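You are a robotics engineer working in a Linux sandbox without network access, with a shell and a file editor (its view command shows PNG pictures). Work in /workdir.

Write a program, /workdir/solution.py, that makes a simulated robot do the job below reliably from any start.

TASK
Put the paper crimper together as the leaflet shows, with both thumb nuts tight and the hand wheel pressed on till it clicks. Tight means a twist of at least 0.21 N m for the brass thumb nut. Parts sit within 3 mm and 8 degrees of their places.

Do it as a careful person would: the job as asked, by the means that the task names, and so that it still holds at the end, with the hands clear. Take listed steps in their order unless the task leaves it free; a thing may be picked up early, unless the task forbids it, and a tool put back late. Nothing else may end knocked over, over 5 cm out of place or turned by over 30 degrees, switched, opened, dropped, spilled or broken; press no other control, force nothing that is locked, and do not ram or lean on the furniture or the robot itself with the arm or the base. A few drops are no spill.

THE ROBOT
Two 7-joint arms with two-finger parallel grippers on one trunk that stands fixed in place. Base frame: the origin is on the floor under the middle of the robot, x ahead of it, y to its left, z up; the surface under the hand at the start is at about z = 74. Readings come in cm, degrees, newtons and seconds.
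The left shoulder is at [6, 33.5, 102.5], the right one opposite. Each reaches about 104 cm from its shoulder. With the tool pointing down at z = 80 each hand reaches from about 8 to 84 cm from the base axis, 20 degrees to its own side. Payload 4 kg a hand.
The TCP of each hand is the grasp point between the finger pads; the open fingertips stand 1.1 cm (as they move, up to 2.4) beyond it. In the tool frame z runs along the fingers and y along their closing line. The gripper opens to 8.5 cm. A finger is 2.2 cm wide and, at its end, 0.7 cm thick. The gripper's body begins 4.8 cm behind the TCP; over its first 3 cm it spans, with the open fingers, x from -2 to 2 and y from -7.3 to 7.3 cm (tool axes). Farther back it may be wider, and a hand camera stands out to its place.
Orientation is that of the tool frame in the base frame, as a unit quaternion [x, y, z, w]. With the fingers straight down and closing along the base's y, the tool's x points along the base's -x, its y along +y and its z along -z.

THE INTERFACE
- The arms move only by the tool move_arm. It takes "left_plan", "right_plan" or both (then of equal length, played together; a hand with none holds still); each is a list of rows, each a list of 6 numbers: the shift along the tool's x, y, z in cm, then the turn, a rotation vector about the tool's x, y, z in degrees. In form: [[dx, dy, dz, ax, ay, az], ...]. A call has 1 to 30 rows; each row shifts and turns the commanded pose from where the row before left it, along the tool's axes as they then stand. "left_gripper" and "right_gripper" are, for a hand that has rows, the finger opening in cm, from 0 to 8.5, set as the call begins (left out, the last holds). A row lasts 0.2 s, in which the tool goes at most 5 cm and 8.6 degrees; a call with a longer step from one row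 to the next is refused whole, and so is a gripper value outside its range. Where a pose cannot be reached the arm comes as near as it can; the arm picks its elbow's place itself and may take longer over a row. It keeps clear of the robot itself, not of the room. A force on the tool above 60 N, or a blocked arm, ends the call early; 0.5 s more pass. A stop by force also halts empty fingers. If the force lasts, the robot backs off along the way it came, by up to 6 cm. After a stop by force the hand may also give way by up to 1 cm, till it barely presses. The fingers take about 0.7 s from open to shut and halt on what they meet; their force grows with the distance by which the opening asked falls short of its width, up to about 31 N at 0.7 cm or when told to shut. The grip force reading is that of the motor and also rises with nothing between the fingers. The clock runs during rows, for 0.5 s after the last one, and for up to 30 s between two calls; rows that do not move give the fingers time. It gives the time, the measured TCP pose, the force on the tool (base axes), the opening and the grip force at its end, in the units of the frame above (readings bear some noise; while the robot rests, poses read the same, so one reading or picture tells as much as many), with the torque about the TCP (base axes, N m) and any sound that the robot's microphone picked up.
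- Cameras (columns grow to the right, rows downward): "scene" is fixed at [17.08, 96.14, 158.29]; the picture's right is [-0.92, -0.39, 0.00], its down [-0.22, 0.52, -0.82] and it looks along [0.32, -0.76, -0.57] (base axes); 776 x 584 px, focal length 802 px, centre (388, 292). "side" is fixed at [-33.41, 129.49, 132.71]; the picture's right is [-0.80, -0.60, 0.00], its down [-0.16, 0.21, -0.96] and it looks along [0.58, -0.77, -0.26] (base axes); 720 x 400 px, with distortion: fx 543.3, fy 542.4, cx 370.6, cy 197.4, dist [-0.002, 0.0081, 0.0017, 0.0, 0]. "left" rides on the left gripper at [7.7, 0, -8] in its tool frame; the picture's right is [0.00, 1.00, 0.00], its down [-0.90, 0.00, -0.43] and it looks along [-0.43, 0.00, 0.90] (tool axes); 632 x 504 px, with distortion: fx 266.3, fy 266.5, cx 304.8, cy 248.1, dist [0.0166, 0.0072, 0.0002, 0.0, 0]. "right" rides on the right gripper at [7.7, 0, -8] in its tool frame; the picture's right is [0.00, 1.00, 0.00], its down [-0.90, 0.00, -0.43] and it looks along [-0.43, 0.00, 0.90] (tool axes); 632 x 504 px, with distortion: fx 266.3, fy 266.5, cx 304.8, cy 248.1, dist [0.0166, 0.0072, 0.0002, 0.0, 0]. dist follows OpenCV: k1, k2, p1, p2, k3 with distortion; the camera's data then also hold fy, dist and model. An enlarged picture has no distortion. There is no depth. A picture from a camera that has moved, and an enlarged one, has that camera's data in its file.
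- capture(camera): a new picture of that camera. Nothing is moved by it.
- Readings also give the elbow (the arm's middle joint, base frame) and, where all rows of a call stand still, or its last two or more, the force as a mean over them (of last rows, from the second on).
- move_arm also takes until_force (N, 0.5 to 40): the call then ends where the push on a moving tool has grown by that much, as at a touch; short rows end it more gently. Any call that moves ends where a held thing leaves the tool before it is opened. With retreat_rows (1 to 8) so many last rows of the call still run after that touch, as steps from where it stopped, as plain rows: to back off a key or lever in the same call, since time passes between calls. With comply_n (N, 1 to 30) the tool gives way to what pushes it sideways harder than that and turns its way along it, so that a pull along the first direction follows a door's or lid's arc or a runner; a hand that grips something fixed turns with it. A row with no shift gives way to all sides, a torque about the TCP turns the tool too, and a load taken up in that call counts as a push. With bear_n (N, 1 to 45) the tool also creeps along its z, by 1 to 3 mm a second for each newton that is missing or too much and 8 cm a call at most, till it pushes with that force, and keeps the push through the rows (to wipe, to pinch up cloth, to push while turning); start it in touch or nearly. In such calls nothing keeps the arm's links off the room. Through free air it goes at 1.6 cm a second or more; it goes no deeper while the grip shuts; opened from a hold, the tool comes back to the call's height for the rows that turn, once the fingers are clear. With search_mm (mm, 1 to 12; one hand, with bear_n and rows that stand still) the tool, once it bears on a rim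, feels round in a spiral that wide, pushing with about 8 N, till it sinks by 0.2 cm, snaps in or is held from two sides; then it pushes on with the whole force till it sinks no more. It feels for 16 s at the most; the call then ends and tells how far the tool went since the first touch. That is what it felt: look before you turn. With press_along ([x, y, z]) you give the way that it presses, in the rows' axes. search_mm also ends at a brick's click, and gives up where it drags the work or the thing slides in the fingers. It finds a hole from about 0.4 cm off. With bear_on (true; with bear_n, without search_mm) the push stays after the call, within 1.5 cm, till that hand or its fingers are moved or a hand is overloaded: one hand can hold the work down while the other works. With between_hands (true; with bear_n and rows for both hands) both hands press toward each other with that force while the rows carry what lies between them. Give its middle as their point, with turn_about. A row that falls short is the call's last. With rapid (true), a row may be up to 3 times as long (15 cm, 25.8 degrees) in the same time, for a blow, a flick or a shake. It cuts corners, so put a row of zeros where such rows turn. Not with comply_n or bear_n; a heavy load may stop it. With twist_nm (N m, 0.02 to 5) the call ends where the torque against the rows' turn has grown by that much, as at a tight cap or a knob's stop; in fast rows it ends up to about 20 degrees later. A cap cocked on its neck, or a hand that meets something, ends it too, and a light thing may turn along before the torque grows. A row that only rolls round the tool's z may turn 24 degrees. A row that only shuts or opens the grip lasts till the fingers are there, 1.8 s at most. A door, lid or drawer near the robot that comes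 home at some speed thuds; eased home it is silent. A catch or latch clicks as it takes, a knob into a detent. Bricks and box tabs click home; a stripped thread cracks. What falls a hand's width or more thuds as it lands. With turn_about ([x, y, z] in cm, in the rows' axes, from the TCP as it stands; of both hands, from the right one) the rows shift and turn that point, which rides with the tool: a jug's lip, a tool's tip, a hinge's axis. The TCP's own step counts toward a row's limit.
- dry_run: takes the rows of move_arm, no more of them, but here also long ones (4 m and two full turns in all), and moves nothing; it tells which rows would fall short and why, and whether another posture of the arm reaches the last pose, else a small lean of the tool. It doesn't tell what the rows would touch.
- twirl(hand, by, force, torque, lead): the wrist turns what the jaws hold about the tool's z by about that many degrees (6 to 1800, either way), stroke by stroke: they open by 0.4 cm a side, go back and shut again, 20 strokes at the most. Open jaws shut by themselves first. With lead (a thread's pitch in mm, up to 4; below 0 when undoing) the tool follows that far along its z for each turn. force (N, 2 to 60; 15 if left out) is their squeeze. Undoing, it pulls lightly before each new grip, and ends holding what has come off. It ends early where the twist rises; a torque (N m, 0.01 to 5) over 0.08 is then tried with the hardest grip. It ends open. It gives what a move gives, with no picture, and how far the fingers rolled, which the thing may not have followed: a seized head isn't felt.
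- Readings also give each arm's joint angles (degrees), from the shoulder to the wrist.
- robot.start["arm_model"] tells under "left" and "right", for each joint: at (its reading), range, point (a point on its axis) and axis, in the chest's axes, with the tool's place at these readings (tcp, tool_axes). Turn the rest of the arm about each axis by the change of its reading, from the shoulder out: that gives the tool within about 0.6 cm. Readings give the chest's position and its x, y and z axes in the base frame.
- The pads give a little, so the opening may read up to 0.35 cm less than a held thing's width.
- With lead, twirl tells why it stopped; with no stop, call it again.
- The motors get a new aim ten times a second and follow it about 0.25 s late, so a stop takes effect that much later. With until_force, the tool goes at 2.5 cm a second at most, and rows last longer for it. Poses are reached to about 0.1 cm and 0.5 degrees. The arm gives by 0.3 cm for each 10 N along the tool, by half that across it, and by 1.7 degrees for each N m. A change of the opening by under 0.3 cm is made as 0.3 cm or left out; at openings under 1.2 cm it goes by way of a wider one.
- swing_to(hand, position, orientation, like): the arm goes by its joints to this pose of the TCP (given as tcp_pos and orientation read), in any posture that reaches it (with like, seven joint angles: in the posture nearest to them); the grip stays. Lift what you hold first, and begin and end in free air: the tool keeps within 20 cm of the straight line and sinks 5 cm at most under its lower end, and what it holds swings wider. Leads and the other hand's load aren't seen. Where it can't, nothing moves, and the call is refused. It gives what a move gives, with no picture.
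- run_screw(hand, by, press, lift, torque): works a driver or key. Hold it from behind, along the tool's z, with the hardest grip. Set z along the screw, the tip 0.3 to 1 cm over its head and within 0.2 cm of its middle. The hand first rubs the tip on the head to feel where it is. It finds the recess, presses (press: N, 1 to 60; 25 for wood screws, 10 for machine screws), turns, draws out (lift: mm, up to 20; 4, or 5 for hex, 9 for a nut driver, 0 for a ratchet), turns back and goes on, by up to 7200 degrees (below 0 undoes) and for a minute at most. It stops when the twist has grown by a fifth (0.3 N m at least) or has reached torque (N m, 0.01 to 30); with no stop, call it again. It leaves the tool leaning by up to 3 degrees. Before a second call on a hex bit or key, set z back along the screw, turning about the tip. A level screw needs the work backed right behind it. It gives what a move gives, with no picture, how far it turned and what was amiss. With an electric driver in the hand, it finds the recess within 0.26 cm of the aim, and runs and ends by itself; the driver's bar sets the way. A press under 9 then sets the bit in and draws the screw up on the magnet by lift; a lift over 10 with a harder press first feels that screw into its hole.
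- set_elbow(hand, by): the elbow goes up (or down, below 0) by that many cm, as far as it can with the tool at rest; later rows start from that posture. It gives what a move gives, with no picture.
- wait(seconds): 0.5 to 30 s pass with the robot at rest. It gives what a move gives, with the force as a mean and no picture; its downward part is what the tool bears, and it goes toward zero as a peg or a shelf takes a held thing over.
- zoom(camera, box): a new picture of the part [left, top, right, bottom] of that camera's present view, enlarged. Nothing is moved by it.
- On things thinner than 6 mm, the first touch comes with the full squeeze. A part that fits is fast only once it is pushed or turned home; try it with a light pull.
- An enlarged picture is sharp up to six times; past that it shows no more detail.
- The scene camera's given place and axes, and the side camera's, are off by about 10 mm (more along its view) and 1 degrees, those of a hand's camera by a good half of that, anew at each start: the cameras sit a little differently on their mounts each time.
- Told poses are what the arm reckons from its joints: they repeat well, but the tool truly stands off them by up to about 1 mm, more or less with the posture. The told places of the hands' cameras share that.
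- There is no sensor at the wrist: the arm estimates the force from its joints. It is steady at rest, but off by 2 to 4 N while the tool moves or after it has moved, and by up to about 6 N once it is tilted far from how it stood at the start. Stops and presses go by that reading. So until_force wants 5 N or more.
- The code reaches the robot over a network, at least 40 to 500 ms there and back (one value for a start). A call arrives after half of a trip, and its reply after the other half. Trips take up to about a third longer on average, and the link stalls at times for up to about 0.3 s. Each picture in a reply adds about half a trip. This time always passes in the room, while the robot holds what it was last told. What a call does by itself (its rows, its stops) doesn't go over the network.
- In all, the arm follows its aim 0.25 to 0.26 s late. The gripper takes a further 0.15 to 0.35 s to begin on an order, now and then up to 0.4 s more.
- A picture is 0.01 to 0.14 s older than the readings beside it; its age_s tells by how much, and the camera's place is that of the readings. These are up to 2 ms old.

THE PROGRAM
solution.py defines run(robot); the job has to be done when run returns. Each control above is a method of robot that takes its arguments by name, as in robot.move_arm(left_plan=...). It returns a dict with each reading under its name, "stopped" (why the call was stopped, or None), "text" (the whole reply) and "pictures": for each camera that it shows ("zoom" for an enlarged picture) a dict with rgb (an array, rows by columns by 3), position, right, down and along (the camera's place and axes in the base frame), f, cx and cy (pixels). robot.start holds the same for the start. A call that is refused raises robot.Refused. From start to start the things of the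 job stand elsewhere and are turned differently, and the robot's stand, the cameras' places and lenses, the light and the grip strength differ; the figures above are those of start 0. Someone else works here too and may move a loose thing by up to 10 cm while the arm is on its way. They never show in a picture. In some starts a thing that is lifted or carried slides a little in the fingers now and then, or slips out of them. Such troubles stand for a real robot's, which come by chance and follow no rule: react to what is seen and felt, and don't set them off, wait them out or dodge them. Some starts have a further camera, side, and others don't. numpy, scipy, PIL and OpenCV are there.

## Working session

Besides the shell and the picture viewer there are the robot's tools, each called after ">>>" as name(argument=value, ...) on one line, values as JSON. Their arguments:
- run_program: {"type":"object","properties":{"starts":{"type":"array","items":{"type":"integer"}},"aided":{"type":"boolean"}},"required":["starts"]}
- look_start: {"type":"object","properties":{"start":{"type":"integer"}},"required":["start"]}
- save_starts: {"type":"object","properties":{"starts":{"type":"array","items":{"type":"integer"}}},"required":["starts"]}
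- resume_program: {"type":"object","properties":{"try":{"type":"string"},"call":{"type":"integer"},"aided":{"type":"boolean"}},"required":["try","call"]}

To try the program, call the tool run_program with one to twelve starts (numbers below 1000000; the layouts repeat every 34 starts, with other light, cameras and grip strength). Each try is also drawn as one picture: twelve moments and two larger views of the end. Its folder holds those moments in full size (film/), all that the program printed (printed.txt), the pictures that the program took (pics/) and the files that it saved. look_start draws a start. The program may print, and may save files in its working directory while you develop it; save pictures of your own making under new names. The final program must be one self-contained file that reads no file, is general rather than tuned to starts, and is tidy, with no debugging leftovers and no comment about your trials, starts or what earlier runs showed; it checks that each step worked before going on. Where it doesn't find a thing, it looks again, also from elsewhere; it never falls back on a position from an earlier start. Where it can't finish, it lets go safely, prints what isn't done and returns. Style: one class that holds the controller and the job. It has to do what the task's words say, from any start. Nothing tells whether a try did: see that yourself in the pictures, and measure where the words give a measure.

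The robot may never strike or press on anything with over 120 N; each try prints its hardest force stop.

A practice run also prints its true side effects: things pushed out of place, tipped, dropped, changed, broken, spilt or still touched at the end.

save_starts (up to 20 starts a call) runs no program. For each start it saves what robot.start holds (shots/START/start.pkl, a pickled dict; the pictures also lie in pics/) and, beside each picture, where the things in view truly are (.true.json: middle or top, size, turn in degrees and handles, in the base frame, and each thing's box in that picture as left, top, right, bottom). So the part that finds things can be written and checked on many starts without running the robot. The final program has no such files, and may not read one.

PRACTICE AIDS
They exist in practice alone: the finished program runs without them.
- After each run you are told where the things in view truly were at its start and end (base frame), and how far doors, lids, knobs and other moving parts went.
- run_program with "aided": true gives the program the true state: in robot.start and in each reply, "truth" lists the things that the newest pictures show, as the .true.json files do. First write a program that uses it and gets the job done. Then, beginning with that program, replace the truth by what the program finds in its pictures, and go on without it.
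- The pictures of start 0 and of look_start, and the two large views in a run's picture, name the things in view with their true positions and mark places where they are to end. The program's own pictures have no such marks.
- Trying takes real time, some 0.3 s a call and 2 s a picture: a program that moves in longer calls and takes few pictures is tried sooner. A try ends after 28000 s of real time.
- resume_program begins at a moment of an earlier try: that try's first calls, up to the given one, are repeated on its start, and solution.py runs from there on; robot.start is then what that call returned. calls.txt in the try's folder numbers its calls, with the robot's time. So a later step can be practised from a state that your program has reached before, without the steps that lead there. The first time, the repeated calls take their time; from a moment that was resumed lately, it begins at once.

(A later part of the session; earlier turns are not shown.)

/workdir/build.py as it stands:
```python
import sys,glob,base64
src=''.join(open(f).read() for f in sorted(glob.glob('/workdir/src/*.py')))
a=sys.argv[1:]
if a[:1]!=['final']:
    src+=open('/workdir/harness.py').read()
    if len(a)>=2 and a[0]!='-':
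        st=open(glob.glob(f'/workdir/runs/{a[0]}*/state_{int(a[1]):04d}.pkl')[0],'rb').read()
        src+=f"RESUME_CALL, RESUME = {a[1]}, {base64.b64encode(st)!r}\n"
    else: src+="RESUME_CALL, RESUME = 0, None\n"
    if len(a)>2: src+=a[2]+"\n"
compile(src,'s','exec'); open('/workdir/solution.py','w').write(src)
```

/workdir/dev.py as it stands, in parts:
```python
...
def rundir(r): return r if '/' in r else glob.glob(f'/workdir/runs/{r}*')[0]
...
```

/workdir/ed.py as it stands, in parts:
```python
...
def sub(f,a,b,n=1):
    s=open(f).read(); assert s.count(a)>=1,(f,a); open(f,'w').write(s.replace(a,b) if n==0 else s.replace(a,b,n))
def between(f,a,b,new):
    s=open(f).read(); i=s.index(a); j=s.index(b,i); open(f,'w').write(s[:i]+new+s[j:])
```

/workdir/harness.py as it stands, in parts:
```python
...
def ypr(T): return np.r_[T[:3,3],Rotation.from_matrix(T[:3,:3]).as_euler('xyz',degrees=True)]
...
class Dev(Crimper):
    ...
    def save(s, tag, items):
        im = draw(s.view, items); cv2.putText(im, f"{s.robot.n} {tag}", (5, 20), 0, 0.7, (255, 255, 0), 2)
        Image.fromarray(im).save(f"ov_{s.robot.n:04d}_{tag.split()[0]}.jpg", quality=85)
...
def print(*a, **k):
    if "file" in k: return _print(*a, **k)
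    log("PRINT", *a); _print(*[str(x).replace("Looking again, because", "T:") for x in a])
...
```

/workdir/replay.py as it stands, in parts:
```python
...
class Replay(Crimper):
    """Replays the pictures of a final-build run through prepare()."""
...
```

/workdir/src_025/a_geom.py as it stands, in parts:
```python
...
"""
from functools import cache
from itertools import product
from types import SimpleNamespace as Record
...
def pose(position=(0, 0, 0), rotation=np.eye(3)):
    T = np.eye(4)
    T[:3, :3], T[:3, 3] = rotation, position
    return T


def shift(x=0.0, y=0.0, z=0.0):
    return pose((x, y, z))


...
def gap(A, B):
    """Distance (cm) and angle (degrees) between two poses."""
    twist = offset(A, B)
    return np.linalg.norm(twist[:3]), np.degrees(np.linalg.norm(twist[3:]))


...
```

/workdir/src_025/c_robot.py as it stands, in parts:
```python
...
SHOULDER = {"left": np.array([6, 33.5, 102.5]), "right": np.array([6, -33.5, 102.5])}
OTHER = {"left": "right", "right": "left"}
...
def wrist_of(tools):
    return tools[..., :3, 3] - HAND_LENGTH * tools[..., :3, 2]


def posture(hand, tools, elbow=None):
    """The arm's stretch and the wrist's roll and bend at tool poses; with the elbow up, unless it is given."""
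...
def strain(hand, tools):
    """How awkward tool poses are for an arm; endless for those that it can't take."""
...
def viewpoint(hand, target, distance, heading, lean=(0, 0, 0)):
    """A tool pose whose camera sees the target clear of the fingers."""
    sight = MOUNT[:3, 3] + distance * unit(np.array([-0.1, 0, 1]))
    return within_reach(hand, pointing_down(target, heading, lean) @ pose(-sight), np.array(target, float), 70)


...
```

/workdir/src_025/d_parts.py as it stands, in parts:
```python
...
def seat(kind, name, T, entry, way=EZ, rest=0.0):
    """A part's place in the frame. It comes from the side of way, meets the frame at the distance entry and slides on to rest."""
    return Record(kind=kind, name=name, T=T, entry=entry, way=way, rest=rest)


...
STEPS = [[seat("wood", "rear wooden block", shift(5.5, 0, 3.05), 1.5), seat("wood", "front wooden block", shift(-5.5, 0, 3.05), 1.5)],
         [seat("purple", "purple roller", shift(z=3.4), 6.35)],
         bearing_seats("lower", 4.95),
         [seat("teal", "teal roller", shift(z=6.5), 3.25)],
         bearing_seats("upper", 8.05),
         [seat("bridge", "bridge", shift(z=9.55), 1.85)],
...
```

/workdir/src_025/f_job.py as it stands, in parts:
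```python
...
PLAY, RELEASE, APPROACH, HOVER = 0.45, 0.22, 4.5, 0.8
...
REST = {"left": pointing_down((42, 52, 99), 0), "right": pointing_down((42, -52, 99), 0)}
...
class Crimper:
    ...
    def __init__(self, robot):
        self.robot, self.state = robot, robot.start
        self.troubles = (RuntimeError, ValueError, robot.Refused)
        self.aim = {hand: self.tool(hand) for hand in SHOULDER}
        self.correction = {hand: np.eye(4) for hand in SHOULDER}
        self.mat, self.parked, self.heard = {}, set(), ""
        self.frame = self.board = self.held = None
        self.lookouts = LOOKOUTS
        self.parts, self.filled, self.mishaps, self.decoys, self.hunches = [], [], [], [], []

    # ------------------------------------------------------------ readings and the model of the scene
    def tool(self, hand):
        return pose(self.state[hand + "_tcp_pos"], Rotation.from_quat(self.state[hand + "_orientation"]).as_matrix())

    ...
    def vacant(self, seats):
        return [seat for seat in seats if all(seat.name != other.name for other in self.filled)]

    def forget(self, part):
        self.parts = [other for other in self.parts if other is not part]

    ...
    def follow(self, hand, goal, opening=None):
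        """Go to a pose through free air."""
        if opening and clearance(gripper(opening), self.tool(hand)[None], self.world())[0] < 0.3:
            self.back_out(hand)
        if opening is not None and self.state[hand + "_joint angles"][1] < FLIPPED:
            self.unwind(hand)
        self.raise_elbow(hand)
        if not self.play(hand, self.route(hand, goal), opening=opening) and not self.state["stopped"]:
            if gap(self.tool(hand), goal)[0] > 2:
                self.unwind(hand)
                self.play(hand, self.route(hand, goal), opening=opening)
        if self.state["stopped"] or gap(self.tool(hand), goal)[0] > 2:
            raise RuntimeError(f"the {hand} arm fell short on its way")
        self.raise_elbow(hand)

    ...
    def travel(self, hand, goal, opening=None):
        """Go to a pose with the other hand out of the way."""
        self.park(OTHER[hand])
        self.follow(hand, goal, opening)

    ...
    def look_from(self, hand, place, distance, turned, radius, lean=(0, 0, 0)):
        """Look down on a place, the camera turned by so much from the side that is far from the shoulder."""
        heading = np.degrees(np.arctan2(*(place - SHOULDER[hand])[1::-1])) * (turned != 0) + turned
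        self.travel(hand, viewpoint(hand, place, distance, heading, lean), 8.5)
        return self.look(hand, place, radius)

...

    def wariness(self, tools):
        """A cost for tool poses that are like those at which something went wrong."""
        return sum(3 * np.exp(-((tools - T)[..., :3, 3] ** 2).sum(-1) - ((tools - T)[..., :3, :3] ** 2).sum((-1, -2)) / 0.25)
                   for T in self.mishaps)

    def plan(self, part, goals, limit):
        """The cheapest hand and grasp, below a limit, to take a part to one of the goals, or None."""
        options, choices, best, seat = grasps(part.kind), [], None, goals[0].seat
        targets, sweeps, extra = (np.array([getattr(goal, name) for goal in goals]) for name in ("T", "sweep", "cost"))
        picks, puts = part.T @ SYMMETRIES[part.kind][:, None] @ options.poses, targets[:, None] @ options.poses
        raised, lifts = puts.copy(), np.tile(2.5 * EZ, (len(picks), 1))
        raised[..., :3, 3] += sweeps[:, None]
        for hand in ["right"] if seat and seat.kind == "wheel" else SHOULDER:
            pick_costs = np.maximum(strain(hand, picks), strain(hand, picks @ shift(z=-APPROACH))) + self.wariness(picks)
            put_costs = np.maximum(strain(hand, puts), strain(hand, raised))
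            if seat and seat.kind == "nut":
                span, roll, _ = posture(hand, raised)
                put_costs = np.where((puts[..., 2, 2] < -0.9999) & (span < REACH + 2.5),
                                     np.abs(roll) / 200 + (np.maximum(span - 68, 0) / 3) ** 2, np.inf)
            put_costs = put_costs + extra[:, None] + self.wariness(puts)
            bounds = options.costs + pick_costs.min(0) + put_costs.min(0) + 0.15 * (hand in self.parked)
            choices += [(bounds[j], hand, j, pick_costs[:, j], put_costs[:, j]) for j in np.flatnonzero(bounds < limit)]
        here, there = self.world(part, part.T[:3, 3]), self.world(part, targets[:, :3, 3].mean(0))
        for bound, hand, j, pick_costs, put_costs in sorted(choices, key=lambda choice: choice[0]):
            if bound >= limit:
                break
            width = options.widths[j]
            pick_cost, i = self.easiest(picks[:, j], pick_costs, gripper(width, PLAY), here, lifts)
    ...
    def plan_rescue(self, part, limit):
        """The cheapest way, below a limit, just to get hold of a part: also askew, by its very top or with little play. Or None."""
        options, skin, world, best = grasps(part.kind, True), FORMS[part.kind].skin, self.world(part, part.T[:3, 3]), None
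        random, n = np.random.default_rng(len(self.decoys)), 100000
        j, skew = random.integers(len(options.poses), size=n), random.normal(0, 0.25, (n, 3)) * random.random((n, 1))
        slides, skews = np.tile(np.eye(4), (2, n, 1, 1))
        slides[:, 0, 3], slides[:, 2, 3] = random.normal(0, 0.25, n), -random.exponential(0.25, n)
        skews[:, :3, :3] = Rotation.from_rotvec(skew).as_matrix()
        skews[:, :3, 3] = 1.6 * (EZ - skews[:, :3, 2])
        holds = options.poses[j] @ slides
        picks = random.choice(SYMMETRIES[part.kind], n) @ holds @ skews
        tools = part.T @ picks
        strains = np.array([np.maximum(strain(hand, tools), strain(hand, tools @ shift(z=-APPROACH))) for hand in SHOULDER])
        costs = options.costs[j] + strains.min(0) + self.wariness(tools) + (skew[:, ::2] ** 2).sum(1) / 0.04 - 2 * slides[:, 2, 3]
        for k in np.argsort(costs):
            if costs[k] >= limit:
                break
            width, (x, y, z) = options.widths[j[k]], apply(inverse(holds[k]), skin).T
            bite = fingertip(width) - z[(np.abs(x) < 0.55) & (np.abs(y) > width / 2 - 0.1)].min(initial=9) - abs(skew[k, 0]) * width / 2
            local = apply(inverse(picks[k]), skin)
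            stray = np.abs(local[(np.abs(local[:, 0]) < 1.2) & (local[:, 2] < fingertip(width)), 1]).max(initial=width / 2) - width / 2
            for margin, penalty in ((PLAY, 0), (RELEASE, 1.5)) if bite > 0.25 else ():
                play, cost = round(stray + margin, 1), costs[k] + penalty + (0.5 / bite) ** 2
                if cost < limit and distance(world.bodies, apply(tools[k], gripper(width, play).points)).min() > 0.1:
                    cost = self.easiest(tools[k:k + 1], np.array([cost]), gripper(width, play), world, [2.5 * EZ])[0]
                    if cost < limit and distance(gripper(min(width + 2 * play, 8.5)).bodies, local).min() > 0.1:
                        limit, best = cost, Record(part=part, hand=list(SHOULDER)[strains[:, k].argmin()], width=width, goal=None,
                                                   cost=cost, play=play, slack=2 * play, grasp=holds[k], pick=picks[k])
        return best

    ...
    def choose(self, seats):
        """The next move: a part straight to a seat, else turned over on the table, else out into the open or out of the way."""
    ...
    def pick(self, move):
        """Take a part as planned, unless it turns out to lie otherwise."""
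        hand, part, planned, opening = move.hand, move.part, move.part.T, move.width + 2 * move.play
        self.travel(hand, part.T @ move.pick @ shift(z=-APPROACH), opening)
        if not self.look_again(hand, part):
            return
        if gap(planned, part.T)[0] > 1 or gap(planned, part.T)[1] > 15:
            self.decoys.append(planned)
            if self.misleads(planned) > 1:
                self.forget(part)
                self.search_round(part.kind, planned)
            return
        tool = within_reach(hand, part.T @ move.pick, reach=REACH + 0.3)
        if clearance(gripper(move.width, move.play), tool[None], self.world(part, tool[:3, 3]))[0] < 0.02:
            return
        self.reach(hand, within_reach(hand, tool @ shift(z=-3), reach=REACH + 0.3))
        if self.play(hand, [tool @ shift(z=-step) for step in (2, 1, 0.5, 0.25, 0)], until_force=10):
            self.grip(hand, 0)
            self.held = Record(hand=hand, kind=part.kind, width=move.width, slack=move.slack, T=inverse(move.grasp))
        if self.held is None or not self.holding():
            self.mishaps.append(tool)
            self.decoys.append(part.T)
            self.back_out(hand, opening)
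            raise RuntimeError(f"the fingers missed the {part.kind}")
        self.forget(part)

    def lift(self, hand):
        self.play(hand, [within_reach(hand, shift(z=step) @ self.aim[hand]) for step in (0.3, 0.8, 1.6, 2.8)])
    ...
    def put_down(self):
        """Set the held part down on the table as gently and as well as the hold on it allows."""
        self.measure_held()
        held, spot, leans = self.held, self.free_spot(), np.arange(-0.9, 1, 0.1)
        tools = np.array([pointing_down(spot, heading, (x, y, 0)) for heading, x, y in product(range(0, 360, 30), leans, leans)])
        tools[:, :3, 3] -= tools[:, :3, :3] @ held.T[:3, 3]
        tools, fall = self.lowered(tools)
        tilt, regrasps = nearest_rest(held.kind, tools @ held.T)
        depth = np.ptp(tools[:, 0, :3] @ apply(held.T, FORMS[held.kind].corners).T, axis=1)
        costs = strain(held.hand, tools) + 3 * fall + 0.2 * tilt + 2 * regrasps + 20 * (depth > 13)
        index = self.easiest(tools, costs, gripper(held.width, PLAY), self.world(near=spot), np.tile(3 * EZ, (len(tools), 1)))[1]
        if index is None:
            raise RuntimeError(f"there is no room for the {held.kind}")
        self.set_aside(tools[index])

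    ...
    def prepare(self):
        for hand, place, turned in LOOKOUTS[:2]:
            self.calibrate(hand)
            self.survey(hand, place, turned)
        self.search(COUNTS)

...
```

View /workdir/runs/031_start32/film.png

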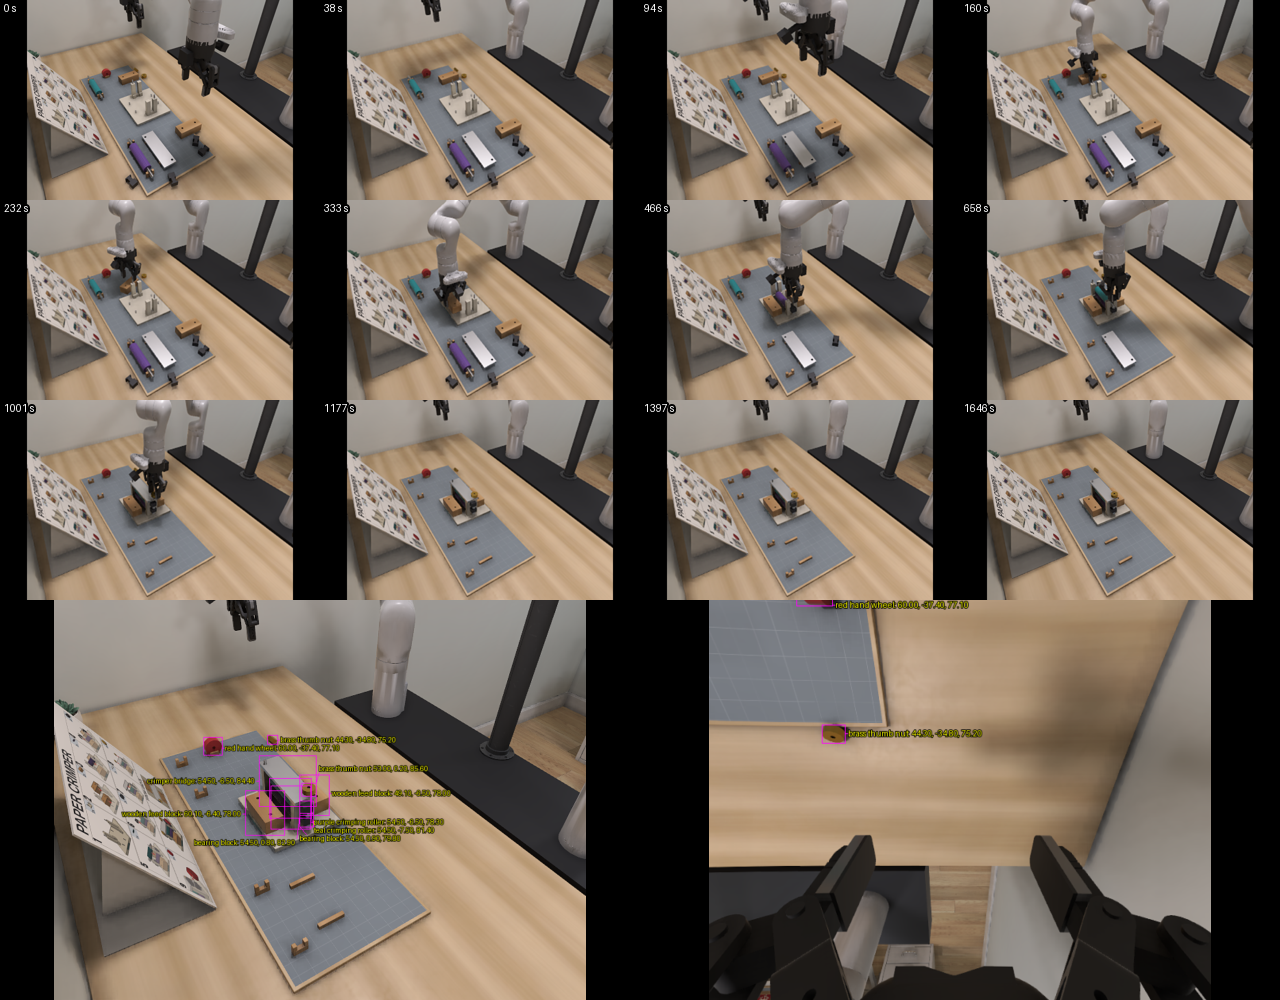

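```bash
cd /workdir && cat harness.py && awk '{printf "%s:%s:%s ", $1,$2,$4}' runs/031_start32/calls.txt | tr ' ' '\n' | sed -n 285,375p | tr '\n' ' '
```

```text
# ======== development harness
import pickle, base64, time, traceback
from PIL import Image
np.set_printoptions(precision=2, suppress=True, linewidth=200)
LOG = open("log.txt", "w")
def log(*a): print(*a, file=LOG, flush=True)
def ypr(T): return np.r_[T[:3,3],Rotation.from_matrix(T[:3,:3]).as_euler('xyz',degrees=True)]
def tw(A,B): return offset(A,B)*np.repeat([1,180/np.pi],3)
class Proxy:
    def __init__(s, robot, n=0): s.r, s.n, s.start, s.Refused = robot, n, robot.start, robot.Refused
    def __getattr__(s, name):
        def call(**k):
            s.n += 1
            try: r = getattr(s.r, name)(**k)
            except s.r.Refused as e:
                log(f"  #{s.n} {name} REFUSED {e}"); raise
            h = k.get("hand") or ("left" if "left_plan" in k else "right")
            if name not in ("zoom", "capture"):
                o = {a: (len(b) if a.endswith("plan") else np.round(b, 2).tolist() if not isinstance(b, str) else b) for a, b in k.items()}
                extra = {a: b for a, b in r.items() if not a.startswith(("left_", "right_", "chest", "stopped")) and "joints allow" not in a and a not in ("text", "pictures", "clock", "stopped", "truth")}
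                log(f"  #{s.n} t{r.get('clock')} {name.replace('move_arm','')} {' '.join(f'{a}={b}' for a,b in o.items()).replace('left_','l').replace('right_','r')} p{r.get(h+'_tcp_pos')}{r.get('right_tcp_pos') if 'right_plan' in k and h == 'left' else ''} j{np.round(r.get(h+'_joint angles')[:3])} F{r.get(h+'_wrist_force')} M{r.get(h+'_torque')} w{r.get(h+'_grip_width')} g{r.get(h+'_finger_force')}", (r.get("stopped") or "").replace("the force on the tool changed by as much as was asked; the commanded pose now lies on the row's line, as far along as the tool got","FORCE"), extra or "")
            s.last = r
            return r
        return call
def draw(view, items):
    im = view.rgb.astype(np.uint8).copy()
    for form, T, bl in items:
        s = outline(form, T, view, bl)
        if len(s.points) < 1: continue
        miss, cl, _ = match_edges(view, s, 0.06)
        ok = (np.abs(miss) < np.maximum(1.2, 0.05 * s.scale)) & (cl > .25)
        for p, o in zip(s.pixels, ok): cv2.circle(im, tuple(np.round(p * 16).astype(int)), 20, (0,255,0) if o else (255,0,0), -1, cv2.LINE_AA, 4)
    return im
SEATS = {s.name: s for st in STEPS for s in st}
class Dev(Crimper):
    def snap(s):
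        d = {k: v for k, v in s.__dict__.items() if k not in ("robot", "state", "view", "troubles") and k[0] != "_"}
        return pickle.dumps(d)
    def save(s, tag, items):
        im = draw(s.view, items); cv2.putText(im, f"{s.robot.n} {tag}", (5, 20), 0, 0.7, (255, 255, 0), 2)
        Image.fromarray(im).save(f"ov_{s.robot.n:04d}_{tag.split()[0]}.jpg", quality=85)
    def look(s, hand, *a, **k):
        s.view = super().look(hand, *a, **k)
        open(f"look_{s.robot.n:04d}.pkl", "wb").write(pickle.dumps((s.snap(), {k: v for k, v in s.state.items() if k.startswith(("left_", "right_"))}, hand, a, k)))
        if s.robot.last.get("truth"): pickle.dump(s.robot.last["truth"], open(f"truth_{s.robot.n:04d}.pkl", "wb"))
        return s.view
    def survey(s, *a, **k):
        super().survey(*a, **k); log("survey", a, k, {k: s.missing(k) for k in COUNTS if s.missing(k)})
        s.save("survey", [(FORMS[p.kind], p.T, None) for p in s.parts])
    def search_round(s, kind, centre):
        t = time.process_time(); super().search_round(kind, centre)
        log(f"#{s.robot.n} search_frame {kind} at {centre[:2, 3]}", [np.round(ypr(inverse(s.frame) @ p.T), 1).tolist() for p in s.parts if p.kind == kind], f"{time.process_time()-t:.0f}s")
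        s.save("frame", [(FORMS[p.kind], p.T, s.view.blockers) for p in s.parts])
    def look_again(s, hand, part, *a, **k):
        old = part.T; r = super().look_again(hand, part, *a, **k)
        log(f"#{s.robot.n} look_again", part.kind, r, ypr(part.T), "moved", tw(old, part.T))
        s.save(f"again {part.kind} {r}", [(FORMS[part.kind], part.T, s.view.blockers)]); return r
    def move_part(s, *a):
        s._tight = False; open(f"state_{s.robot.n:04d}.pkl", "wb").write(s.snap()); return super().move_part(*a)
    def choose(s, *a, **k):
        t = time.process_time(); m = super().choose(*a, **k)
        if m:
            G = m.part.T @ m.pick; P = m.goal.T @ m.grasp if m.goal else G
            f = lambda T: '%.0f/%.0f/%.0f l%.0f' % (*posture(m.hand, T), np.degrees(np.arccos(min(1, -T[2, 2]))))
            log(f"#{s.robot.n} CHOOSE {'RESCUE ' + m.part.kind + ' play %.2f' % m.play if not m.goal else m.goal.seat.name if m.goal.seat else 'TABLE ' + m.part.kind} {m.hand} c{m.cost:.1f} w{m.width} pick {f(G)} put {f(P)} tcp {m.grasp[:3,3]} cam {P[:2,0]} {time.process_time()-t:.1f}s")
        return m
    def measure_held(s):
        old = s.held.T; v = super().measure_held(); h = s.held
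        log(f"#{s.robot.n} held {h.kind} moved", tw(old, h.T))
        s._ov = (FORMS[h.kind], s.tool(h.hand) @ h.T, v.blockers); s.save(f"held {h.kind}", [s._ov]); return v
    def frame_in(s, view):
        s._F = super().frame_in(view); return s._F
    def line_up(s, goal):
        r = super().line_up(goal); s.block(s.view, frame=False)
        log(f"#{s.robot.n} line_up frame", tw(s.frame, s._F), "home", ypr(r), "off", tw(r, s.tool(s.held.hand)))
        s.save(f"held {s.held.kind}", [s._ov, (FORMS["frame"], s._F, s.view.blockers)]); return r
    def inspect(s, hand, seat):
        r = super().inspect(hand, seat); log(f"#{s.robot.n} inspect {seat.name} short {r[1]:.2f} sure {r[2]:.2f} frame", tw(s.frame, s._F))
        s.save(f"inspect {seat.kind} {r[1]:.2f}", [(FORMS[seat.kind], pose(r[1] * seat.way) @ r[0], s.view.blockers)])
        return (r[0], 0, r[2]) if FAST and getattr(s, "_tight", 0) and seat.kind == "nut" else r
    def recover(s, *a):
        open(f"state_{s.robot.n:04d}.pkl", "wb").write(s.snap())
        s._n = s._n + 1 if getattr(s, "_f", -1) == len(s.filled) else 1; s._f = len(s.filled)
        if s._n > 4: raise KeyError("dev: too many troubles")
        super().recover(*a); log("  found", [(p.kind, np.round(ypr(inverse(s.frame) @ p.T), 1).tolist(), bool(p.seat)) for p in s.parts if p.kind == a[0][0].kind])
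    def follow(s, hand, goal, opening=None):
        if s.held and s.held.hand == hand and getattr(s, "_f", -1) != len(s.filled) and (LAST > 50 or s.over_frame(goal, 2) or s.held.kind == "wheel") and RNG.random() < DROP:
            rows = rows_through([s.aim[hand], *s.route(hand, goal)], 3); k = int(RNG.integers(max(0, len(rows) - LAST), len(rows) + 1))
            if k: s.send(hand, rows[:k])
            s.send(hand, (rows[k:] + [[0.0] * 6] * 3)[:3], s.held.width + 1.2); s.send(hand, [[0.0] * 6], 0); s.aim[hand] = s.tool(hand)
            raise RuntimeError(f"dev drop {s.held.kind} {k}/{len(rows)} at {np.round(apply(inverse(s.frame), s.tool(hand)[:3, 3]))}")
        return super().follow(hand, goal, opening)
    def twirl(s, hand, degrees, **k):
        if FAST: super().twirl(hand, 300, **k); s._tight = True; return True
        return super().twirl(hand, degrees, **k)
    def prepare(s):
        if s.frame is None:
            super().prepare(); log("frame", ypr(s.frame), [ypr(c) for c in s.correction.values()])
DROP, FAST, LAST, _print = 0, False, 99, print
def print(*a, **k):
    if "file" in k: return _print(*a, **k)
    log("PRINT", *a); _print(*[str(x).replace("Looking again, because", "T:") for x in a])
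def run(robot):
    global RNG
    RNG = np.random.default_rng(int(np.asarray(robot.start["pictures"]["scene"]["rgb"], int).sum()) if "scene" in robot.start.get("pictures", {}) else 1)
    job = Dev(Proxy(robot, RESUME_CALL))
    if RESUME:
        job.__dict__.update(pickle.loads(base64.b64decode(RESUME)))
    try:
        job.run()
    except Exception:
        print(traceback.format_exc()[-260:]); log(traceback.format_exc())
    print("calls", job.robot.n, "clock", job.state["clock"], "done", len(job.filled))
285:795.7:move_arm 286:798.0:move_arm 287:798.5:zoom 288:801.5:move_arm 289:802.0:zoom 290:804.0:move_arm 291:805.1:move_arm 292:869.9:twirl 293:870.3:zoom 294:872.2:move_arm 295:873.4:move_arm 296:874.5:move_arm 297:934.4:twirl 298:934.9:zoom 299:936.9:move_arm 300:1000.7:twirl 301:1001.2:zoom 302:1003.4:move_arm 303:1005.2:move_arm 304:1005.6:zoom 305:1011.8:move_arm 306:1017.9:move_arm 307:1020.4:move_arm 308:1026.2:move_arm 309:1029.0:swing_to 310:1034.5:move_arm 311:1040.4:move_arm 312:1044.8:move_arm 313:1045.2:zoom 314:1046.7:zoom 315:1051.9:move_arm 316:1055.5:move_arm 317:1056.0:zoom 318:1059.4:move_arm 319:1060.0:zoom 320:1064.7:move_arm 321:1068.4:move_arm 322:1068.9:zoom 323:1091.6:move_arm 324:1094.3:move_arm 325:1094.8:zoom 326:1098.6:move_arm 327:1103.5:move_arm 328:1103.9:zoom 329:1109.1:move_arm 330:1109.5:zoom 331:1114.7:move_arm 332:1118.6:move_arm 333:1119.1:zoom 334:1122.6:move_arm 335:1123.1:zoom 336:1127.6:move_arm 337:1131.2:move_arm 338:1131.6:zoom 339:1136.8:move_arm 340:1143.0:move_arm 341:1145.1:move_arm 342:1150.7:move_arm 343:1155.5:swing_to 344:1161.1:move_arm 345:1166.8:move_arm 346:1170.4:move_arm 347:1170.9:zoom 348:1172.3:zoom 349:1176.7:move_arm 350:1180.4:move_arm 351:1180.9:zoom 352:1184.3:move_arm 353:1184.8:zoom 354:1190.1:move_arm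 355:1193.1:move_arm 356:1193.5:zoom 357:1216.3:move_arm 358:1219.8:move_arm 359:1220.2:zoom 360:1224.2:move_arm 361:1229.9:move_arm 362:1230.3:zoom 363:1235.4:move_arm 364:1236.0:zoom 365:1241.7:move_arm 366:1247.8:move_arm 367:1250.3:move_arm 368:1255.9:move_arm 369:1260.3:swing_to 370:1266.0:move_arm 371:1271.8:move_arm 372:1276.3:move_arm 373:1276.7:zoom 374:1278.2:zoom 375:1282.7:move_arm 
```

```bash
cd /workdir && cat replay.py && cat t30.py | head -30; cat dev.py | head -20
```

```text
from dev import *
class Replay(Crimper):
    """Replays the pictures of a final-build run through prepare()."""
    def __init__(s,d):
        s.d=rundir(d); s.pics=sorted(glob.glob(s.d+'/pics/*_zoom.png'),key=lambda f:int(os.path.basename(f).split('_')[0])); s.i=0
        s.correction={h:np.eye(4) for h in SHOULDER}; s.mat={}; s.parked=set(); s.frame=s.board=s.held=None; s.lookouts=LOOKOUTS
        s.parts,s.filled,s.mishaps,s.decoys,s.hunches=[],[],[],[],[]
    def look_from(s,hand,*a,**k):
        f=s.pics[s.i]; s.i+=1
        view=loadpic(f,s.correction[hand]); view.mat=s.mat.setdefault(hand,mat_tint(view)); view.file=f
        view.hand=placed(gripper(8.5).in_sight,view.told@inverse(MOUNT),0.1)
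        view.on_mat=0 if s.board is None else mat_mask(view,s.board); s.block(view); s.view=view
        return view
    def admit(s,kind,T,sure):
        print('  admit',os.path.basename(s.view.file),kind,ypr(T),round(sure,2)); super().admit(kind,T,sure)
from dev import *
import re
seat=STEPS[-1][0]
for d in sorted(glob.glob('runs/019*')):
    L=open(d+'/log.txt').read(); i=L.rfind("'snap'")
    if i<0: continue
    for n,rest in re.findall(r'#(\d+) (line_up.*|inspect hand wheel.*)',L[i:]):
        n=int(n); job,hand,view=load_look(d,n)
        tr={t['name']:t['centre'] for t in pickle.load(open(f'{d}/truth_{n:04d}.pkl','rb'))}
        fy=round((job.frame[1,3]-3.5)/5)*5+3.5
        home,short,sure=job.inspect(hand,seat)
        print(d[-7:],n,'true short %.2f'%(fy-10.3-tr.get('red hand wheel',[0,0,0])[1]),'teal %.2f'%(fy-1.1-tr.get('teal crimping roller',[0,0,0])[1]),'inspect %.2f %.2f'%(short,sure),'line_up',('%.2f'%-float(rest.split('off [')[1].split()[1])) if 'off' in rest else '-')
import sys,pickle,glob,json,os
import numpy as np
np.set_printoptions(precision=3,suppress=True,linewidth=200)
from PIL import Image
for _f in sorted(glob.glob('/workdir/src/*.py')): exec(compile(open(_f).read(),_f,'exec'))
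def draw(view,items,scale=1):
    im=view.rgb.astype(np.uint8); im=cv2.resize(im,None,fx=scale,fy=scale,interpolation=cv2.INTER_CUBIC) if scale!=1 else im
    for it in items:
        s=outline(it[0],it[1],view,it[2] if len(it)>2 else None)
        if len(s.points)<1: continue
        miss,cl,_=match_edges(view,s,0.06)
        ok=(np.abs(miss)<np.maximum(1.2,0.05*s.scale))&(cl>.25)
        for p,o in zip(s.pixels,ok): cv2.circle(im,tuple(np.round(((p+.5)*scale-.5)*16).astype(int)),20,(0,255,0) if o else (255,0,0),-1,cv2.LINE_AA,4)
    return im
def sheet(ims,out,cols=2,scale=1):
    ims=[cv2.resize(i,None,fx=scale,fy=scale,interpolation=cv2.INTER_AREA) if scale!=1 else i for i in ims]
    h=max(i.shape[0] for i in ims);w=max(i.shape[1] for i in ims)
    M=np.zeros((h*((len(ims)+cols-1)//cols),w*cols,3),np.uint8)
    for k,i in enumerate(ims): M[h*(k//cols):h*(k//cols)+i.shape[0],w*(k%cols):w*(k%cols)+i.shape[1]]=i
    Image.fromarray(M).save(out)
```

```bash
cd /workdir && export OMP_NUM_THREADS=1 OPENBLAS_NUM_THREADS=1 && cat > t32.py <<'E'
from replay import *
import io,contextlib
j=Replay('031_start32')
with contextlib.redirect_stdout(io.StringIO()): j.prepare()
print(ypr(j.frame))
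j.filled=[s for st in STEPS[:6] for s in st]+[STEPS[6][0]]
j.parts=[p for p in j.parts if p.kind=='wheel' or (p.kind=='nut' and p.T[1,3]<-31)]
for p in j.parts: print(p.kind,ypr(p.T))
j.parked={'right'}; j.heard=''
m=j.choose(j.vacant(STEPS[6]))
G=m.part.T@m.pick
print(m.hand,m.cost,m.goal.seat.name,ypr(G),posture(m.hand,G),'wrist',wrist_of(G),'right wrist',wrist_of(REST['right']))
d={k:v for k,v in j.__dict__.items() if k not in('d','pics','i','view')}
open(rundir('031_start32')+'/state_0304.pkl','wb').write(pickle.dumps(d))
E
python3 t32.py && python3 build.py 031_start32 304 "Dev.recover = lambda *a: 1 / 0"
```

```text
[54.399 -6.537 74.868 -0.007  0.01  -0.03 ]
wheel [ 59.899 -37.491  77.024  -0.222   0.017  -0.039]
nut [ 44.217 -34.82   75.215  47.942  -0.534 -88.791]
left 5.20668540573851 right thumb nut [ 42.401 -34.843  76.854 179.203 -47.939   1.801] (np.float64(70.10707455719124), np.float64(103.06387628499137), np.float64(66.59290482317799)) wrist [ 19.422 -35.135  97.586] right wrist [ 42.   -52.   129.95]
```

>>> resume_program(try="031_start32", call=304)

```text
start 32: the program ran to its end; ended at 1026 s after 5 calls; force stops 0; side effects: none; picture: runs/032_start32/film.png
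truly, at the start (base frame, cm): wooden feed block middle [46.5, 15.1, 76.6], turned -1.0 degrees; wooden feed block middle [51.6, -28.2, 76.6], turned 2.0 degrees; purple crimping roller middle [68.8, 17.0, 76.7], turned -7.0 degrees; teal crimping roller middle [68.8, -30.1, 76.7], turned -2.0 degrees; bearing block middle [48.0, 26.1, 75.9], turned 9.0 degrees; bearing block middle [47.5, 21.1, 75.9], turned -134.0 degrees; bearing block middle [74.9, 22.9, 75.0], turned 104.0 degrees; bearing block middle [63.5, 29.5, 75.9], turned -103.0 degrees; crimper bridge middle [61.5, 17.0, 76.3], turned -90.0 degrees; brass thumb nut middle [44.3, -34.7, 75.2], turned 57.0 degrees; brass thumb nut middle [43.0, -27.8, 74.7], turned -108.0 degrees; red hand wheel middle [60.0, -37.4, 77.1], turned 0.0 degrees; crimper frame middle [54.5, -6.5, 80.4], turned -90.0 degrees; crimper project board middle [59.0, -6.5, 75.7], turned -90.0 degrees
truly, at the end (base frame, cm): wooden feed block middle [49.1, -6.5, 78.0], turned 90.0 degrees; wooden feed block middle [60.1, -6.4, 78.0], turned 90.0 degrees; purple crimping roller middle [54.5, -6.5, 78.3], turned 180.0 degrees; teal crimping roller middle [54.5, -7.5, 81.4], turned 180.0 degrees; bearing block middle [54.5, 0.9, 79.8], turned 90.0 degrees; bearing block middle [54.6, -13.9, 79.8], turned -90.0 degrees; bearing block middle [54.5, -13.9, 82.9], turned -90.0 degrees; bearing block middle [54.5, 0.8, 82.9], turned 90.0 degrees; crimper bridge middle [54.5, -6.5, 84.4], turned 90.0 degrees; brass thumb nut middle [44.3, -34.8, 75.2], turned 55.0 degrees; brass thumb nut middle [53.0, 0.2, 85.6], turned -103.0 degrees; red hand wheel middle [60.0, -37.4, 77.1], turned 0.0 degrees; crimper frame middle [54.5, -6.5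, 80.4], turned -90.0 degrees; crimper project board middle [59.0, -6.5, 75.7], turned -90.0 degrees; crimper leaflet middle [86.0, -12.7, 87.3], turned -92.0 degrees
T: the left arm fell short on its way
~~~~~~~^^^^^^^
  File "solution.py", line 1571, in fit_parts
    self.recover(seats)
    ~~~~~~~~~~~~^^^^^^^
  File "solution.py", line 1729, in <lambda>
    Dev.recover = lambda *a: 1 / 0
                             ~~^~~
ZeroDivisionError: division by zero

calls 309 clock 1026.2 done 10
```

```bash
cd /workdir && cp final_028.py solution.py && head -8 runs/032_start32/log.txt | cut -c1-700
```

```text
#304 CHOOSE right thumb nut left c5.2 w2.7 pick 70/103/67 l48 put 70/13/84 l0 tcp [-0.    0.    2.45] cam [ 0.87 -0.5 ] 1.0s
  #305 t1011.7  lplan=27 lgripper=3.6 p[39.52, -16.62, 98.76] j[72. 35. -3.] F[0.8, 0.6, 1.8] M[-0.06, 0.21, -0.06] w3.64 g0.1  {'left hand out of reach, approached as far as the arm can': 'row 18 (row 18: the arm would meet the other arm; short by 2.5 cm and 1.0 degrees)'}
  #306 t1012.9  lplan=2 p[39.56, -16.61, 99.89] j[72. 34. -4.] F[1.3, -1.2, 1.1] M[0.2, 0.29, 0.07] w3.64 g0.2  {'left hand out of reach, approached as far as the arm can': 'row 1 (row 1: the arm would meet the other arm; short by 1.5 cm and 0.0 degrees)'}
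  #307 t1017.8  lplan=19 p[41.89, 52.11, 103.93] j[-7. 15. 28.] F[2.9, 0.8, -0.2] M[-0.16, 0.34, 0.06] w3.64 g0.1  
  #308 t1021.1 swing_to hand=left position=[42.0, 52.0, 104.0] like=[-27.2, 40.0, -15.0, 65.0, 15.0, 74.59, 27.2] orientation=[1.0, 0.0, 0.0, 0.0] p[42.0, 51.94, 103.96] j[-44.  16. -22.] F[1.7, 1.2, 0.2] M[-0.12, 0.34, 0.0] w3.64 g0.1  
  #309 t1026.2  lplan=29 lgripper=3.6 p[40.22, -5.15, 103.86] j[ 37.  23. -39.] F[0.6, -0.5, 1.3] M[0.12, 0.22, 0.0] w3.64 g0.1  {'left hand out of reach, approached as far as the arm can': 'row 15 (row 15: the arm would meet the other arm; short by 2.0 cm and 1.0 degrees)'}
PRINT Looking again, because the left arm fell short on its way
PRINT ~~~~~~~^^^^^^^
```

```bash
cd /workdir && export OMP_NUM_THREADS=1 OPENBLAS_NUM_THREADS=1 && grep -h -o "row [0-9]*: [a-z ']*" runs/*/log.txt | sed 's/row [0-9]*: //' | sort | uniq -c | sort -rn | head; grep -l "meet the other" runs/*/log.txt | tr '\n' ' '; cat > t33.py <<'E'
from dev import *
rows=[];rest=[]
for f in glob.glob('runs/01[5-9]*/look_*.pkl')+glob.glob('runs/02*/look_*.pkl'):
    try: snap,st,hand,a,k=pickle.load(open(f,'rb'))
    except Exception as e: continue
    T={h:pose(st[h+'_tcp_pos'],Rotation.from_quat(st[h+'_orientation']).as_matrix()) for h in SHOULDER}
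    o=OTHER[hand]; s=1 if hand=='left' else -1
    if gap(T[o],REST[o])[0]>1: continue
    w=wrist_of(T[hand])*[1,s,1]; e=np.array(st[o+'_elbow'])*[1,s,1]
    rows.append(np.r_[w,T[hand][:3,3]*[1,s,1],e,s])
R=np.array(rows); np.save('arms.npy',R); print(len(R))
for s in (1,-1): print('rest elbow pct',np.percentile(R[R[:,9]==s,6:9],[0,5,50,95,100],axis=0).round())
d=np.linalg.norm(R[:,:2]-[6,-33.5],axis=1)
print(np.percentile(d,[0,.1,.5,1,5,50]))
u=np.unique(R[np.argsort(d)[:60]].round(),axis=0); print(u[np.argsort(np.linalg.norm(u[:,:2]-[6,-33.5],axis=1))][:12])
u=np.unique(R[np.argsort(R[:,1])[:60]].round(),axis=0); print(u[np.argsort(u[:,1])][:12])
E
python3 t33.py
```

```text
     22 joint 
     21 the arm would meet the robot's body
      3 the arm would meet the other arm
runs/032_start32/log.txt 6899
rest elbow pct [[ 12. -52. 140.]
 [ 14. -44. 142.]
 [ 16. -39. 143.]
 [ 19. -34. 143.]
 [ 22. -31. 143.]]
rest elbow pct [[ 12. -53. 139.]
 [ 15. -43. 141.]
 [ 18. -36. 143.]
 [ 23. -29. 143.]
 [ 25. -27. 143.]]
[14.911 18.712 26.576 31.107 43.955 68.452]
[[ 20. -30.  98.  38. -12.  79.  17. -37. 143.  -1.]
 [ 20. -29.  98.  38. -12.  79.  17. -37. 143.  -1.]
 [ 21. -30.  98.  38. -12.  79.  17. -37. 143.  -1.]
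 [ 13. -17.  98.  36.  -4.  82.  23. -30. 141.  -1.]
 [ 24. -31.  97.  43. -12.  81.  17. -39. 143.   1.]
 [ 22. -24.  98.  34.  -3.  79.  19. -34. 142.  -1.]
 [ 25. -25. 105.  38. -12.  80.  17. -37. 143.  -1.]
 [ 25. -25. 105.  38. -12.  81.  17. -37. 143.  -1.]
 [ 25. -25. 105.  38. -11.  80.  17. -37. 143.  -1.]
 [ 16. -15.  98.  40.  -3.  82.  23. -30. 141.  -1.]
 [ 25. -22.  98.  43.  -5.  79.  17. -38. 143.   1.]
 [ 28. -29.  98.  39.  -8.  79.  23. -29. 141.  -1.]]
[[ 30. -33. 100.  55. -32.  81.  18. -36. 143.  -1.]
 [ 24. -31.  97.  43. -12.  81.  17. -39. 143.   1.]
 [ 21. -30.  98.  38. -12.  79.  17. -37. 143.  -1.]
 [ 20. -30.  98.  38. -12.  79.  17. -37. 143.  -1.]
 [ 28. -29.  98.  39.  -8.  79.  23. -29. 141.  -1.]
 [ 20. -29.  98.  38. -12.  79.  17. -37. 143.  -1.]
 [ 38. -27. 111.  46. -19.  82.  17. -37. 143.  -1.]
 [ 38. -26. 111.  46. -19.  82.  23. -30. 141.  -1.]
 [ 39. -26. 105.  38.  -7.  81.  17. -39. 143.   1.]
 [ 41. -26. 111.  47. -33.  82.  19. -34. 142.  -1.]
 [ 25. -25. 105.  38. -12.  80.  17. -37. 143.  -1.]
 [ 25. -25. 105.  38. -12.  81.  17. -37. 143.  -1.]]
```

```bash
cd /workdir && cat ed.py && python3 - <<'E'
from ed import *
sub(G,'from functools import cache\n','from contextlib import suppress\nfrom functools import cache\n')
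sub(J,'''        self.parts, self.filled, self.mishaps, self.decoys, self.hunches = [], [], [], [], []
''','''        self.parts, self.filled, self.decoys, self.hunches = [], [], [], []
        self.mishaps, self.shortfalls = [], []
''')
sub(J,'''        if self.state["stopped"] or gap(self.tool(hand), goal)[0] > 2:
            raise''','''        if self.state["stopped"] or gap(self.tool(hand), goal)[0] > 2:
            self.shortfalls.append((hand, wrist_of(goal)))
            raise''')
sub(J,'''        """Look down on a place, the camera turned by so much from the side that is far from the shoulder."""
        heading = np.degrees(np.arctan2(*(place - SHOULDER[hand])[1::-1])) * (turned != 0) + turned
        self.travel(hand, viewpoint(hand, place, distance, heading, lean), 8.5)
''','''        """Look down on a place as well as the arm can, the camera turned by so much from the side far from the shoulder."""
        heading = np.degrees(np.arctan2(*(place - SHOULDER[hand])[1::-1])) * (turned != 0) + turned
        with suppress(*self.troubles):
            self.travel(hand, viewpoint(hand, place, distance, heading, lean), 8.5)
''')
between(J,'    def wariness(self, tools):','    def plan(self','''    def wariness(self, hand, tools):
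        """A cost for tool poses that are like those at which something went wrong, or near those that this arm didn't get to."""
        unlike = [((tools - T)[..., :3, 3] ** 2).sum(-1) + 4 * ((tools - T)[..., :3, :3] ** 2).sum((-1, -2)) for T in self.mishaps]
        apart = [np.linalg.norm(wrist_of(tools) - wrist, axis=-1) for arm, wrist in self.shortfalls if arm == hand]
        return sum(3 * np.exp(-square) for square in unlike) + sum(12 * np.exp(-(length / 15) ** 2) for length in apart)

''')
sub(J,'self.wariness(picks)','self.wariness(hand, picks)')
sub(J,'self.wariness(puts)','self.wariness(hand, puts)')
sub(J,'''        strains = np.array([np.maximum(strain(hand, tools), strain(hand, tools @ shift(z=-APPROACH))) for hand in SHOULDER])
        costs = options.costs[j] + strains.min(0) + self.wariness(tools) + (skew''','''        strains = np.array([np.maximum(strain(hand, tools), strain(hand, tools @ shift(z=-APPROACH))) + self.wariness(hand, tools)
                            for hand in SHOULDER])
        costs = options.costs[j] + strains.min(0) + (skew''')
sub(J,'''            raise RuntimeError(f"the fingers missed the {part.kind}")
        self.forget(part)
''','''            raise RuntimeError(f"the fingers missed the {part.kind}")
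        self.forget(part)
        self.shortfalls = []
''')
sub(J,'costs = strain(held.hand, tools) + 3 * fall','costs = strain(held.hand, tools) + self.wariness(held.hand, tools) + 3 * fall')
E
diff src_025/f_job.py src/f_job.py; sed -i 's/s.parts,s.filled,s.mishaps/s.shortfalls=[]; s.parts,s.filled,s.mishaps/' replay.py; python3 build.py 031_start32 304
```

```text
R,D,F,J,V,G='src/c_robot.py','src/d_parts.py','src/e_find.py','src/f_job.py','src/b_vision.py','src/a_geom.py'
def sub(f,a,b,n=1):
    s=open(f).read(); assert s.count(a)>=1,(f,a); open(f,'w').write(s.replace(a,b) if n==0 else s.replace(a,b,n))
def between(f,a,b,new):
    s=open(f).read(); i=s.index(a); j=s.index(b,i); open(f,'w').write(s[:i]+new+s[j:])
26c26,27
<         self.parts, self.filled, self.mishaps, self.decoys, self.hunches = [], [], [], [], []
---
>         self.parts, self.filled, self.decoys, self.hunches = [], [], [], []
>         self.mishaps, self.shortfalls = [], []
161a163
>             self.shortfalls.append((hand, wrist_of(goal)))
203c205
<         """Look down on a place, the camera turned by so much from the side that is far from the shoulder."""
---
>         """Look down on a place as well as the arm can, the camera turned by so much from the side far from the shoulder."""
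205c207,208
<         self.travel(hand, viewpoint(hand, place, distance, heading, lean), 8.5)
---
>         with suppress(*self.troubles):
>             self.travel(hand, viewpoint(hand, place, distance, heading, lean), 8.5)
349,352c352,356
<     def wariness(self, tools):
<         """A cost for tool poses that are like those at which something went wrong."""
<         return sum(3 * np.exp(-((tools - T)[..., :3, 3] ** 2).sum(-1) - ((tools - T)[..., :3, :3] ** 2).sum((-1, -2)) / 0.25)
<                    for T in self.mishaps)
---
>     def wariness(self, hand, tools):
>         """A cost for tool poses that are like those at which something went wrong, or near those that this arm didn't get to."""
>         unlike = [((tools - T)[..., :3, 3] ** 2).sum(-1) + 4 * ((tools - T)[..., :3, :3] ** 2).sum((-1, -2)) for T in self.mishaps]
>         apart = [np.linalg.norm(wrist_of(tools) - wrist, axis=-1) for arm, wrist in self.shortfalls if arm == hand]
>         return sum(3 * np.exp(-square) for square in unlike) + sum(12 * np.exp(-(length / 15) ** 2) for length in apart)
362c366
<             pick_costs = np.maximum(strain(hand, picks), strain(hand, picks @ shift(z=-APPROACH))) + self.wariness(picks)
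---
>             pick_costs = np.maximum(strain(hand, picks), strain(hand, picks @ shift(z=-APPROACH))) + self.wariness(hand, picks)
368c372
<             put_costs = put_costs + extra[:, None] + self.wariness(puts)
---
>             put_costs = put_costs + extra[:, None] + self.wariness(hand, puts)
398,399c402,404
<         strains = np.array([np.maximum(strain(hand, tools), strain(hand, tools @ shift(z=-APPROACH))) for hand in SHOULDER])
<         costs = options.costs[j] + strains.min(0) + self.wariness(tools) + (skew[:, ::2] ** 2).sum(1) / 0.04 - 2 * slides[:, 2, 3]
---
>         strains = np.array([np.maximum(strain(hand, tools), strain(hand, tools @ shift(z=-APPROACH))) + self.wariness(hand, tools)
>                             for hand in SHOULDER])
>         costs = options.costs[j] + strains.min(0) + (skew[:, ::2] ** 2).sum(1) / 0.04 - 2 * slides[:, 2, 3]
489a495
>         self.shortfalls = []
638c644
<         costs = strain(held.hand, tools) + 3 * fall + 0.2 * tilt + 2 * regrasps + 20 * (depth > 13)
---
>         costs = strain(held.hand, tools) + self.wariness(held.hand, tools) + 3 * fall + 0.2 * tilt + 2 * regrasps + 20 * (depth > 13)
```

>>> resume_program(try="031_start32", call=304)

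```text
start 32: the program ran to its end; ended at 1377 s after 86 calls; force stops 0; side effects: none; picture: runs/033_start32/film.png
truly, at the start (base frame, cm): wooden feed block middle [46.5, 15.1, 76.6], turned -1.0 degrees; wooden feed block middle [51.6, -28.2, 76.6], turned 2.0 degrees; purple crimping roller middle [68.8, 17.0, 76.7], turned -7.0 degrees; teal crimping roller middle [68.8, -30.1, 76.7], turned -2.0 degrees; bearing block middle [48.0, 26.1, 75.9], turned 9.0 degrees; bearing block middle [47.5, 21.1, 75.9], turned -134.0 degrees; bearing block middle [74.9, 22.9, 75.0], turned 104.0 degrees; bearing block middle [63.5, 29.5, 75.9], turned -103.0 degrees; crimper bridge middle [61.5, 17.0, 76.3], turned -90.0 degrees; brass thumb nut middle [44.3, -34.7, 75.2], turned 57.0 degrees; brass thumb nut middle [43.0, -27.8, 74.7], turned -108.0 degrees; red hand wheel middle [60.0, -37.4, 77.1], turned 0.0 degrees; crimper frame middle [54.5, -6.5, 80.4], turned -90.0 degrees; crimper project board middle [59.0, -6.5, 75.7], turned -90.0 degrees
truly, at the end (base frame, cm): wooden feed block middle [49.1, -6.5, 78.0], turned 90.0 degrees; wooden feed block middle [60.1, -6.4, 78.0], turned 90.0 degrees; purple crimping roller middle [54.5, -6.5, 78.3], turned 0.0 degrees; teal crimping roller middle [54.5, -7.5, 81.4], turned 1.0 degrees; bearing block middle [54.6, 0.9, 79.8], turned 90.0 degrees; bearing block middle [54.5, -13.9, 82.9], turned -90.0 degrees; bearing block middle [54.6, 0.8, 82.9], turned 90.0 degrees; crimper bridge middle [54.5, -6.5, 84.4], turned 90.0 degrees; brass thumb nut middle [56.1, -13.2, 85.6], turned -161.0 degrees; brass thumb nut middle [53.0, 0.2, 85.6], turned -102.0 degrees; red hand wheel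 middle [54.5, -16.7, 81.4], turned 0.0 degrees
T: the left arm fell short on its way
The crimper is put together.
calls 390 clock 1376.3 done 12
```

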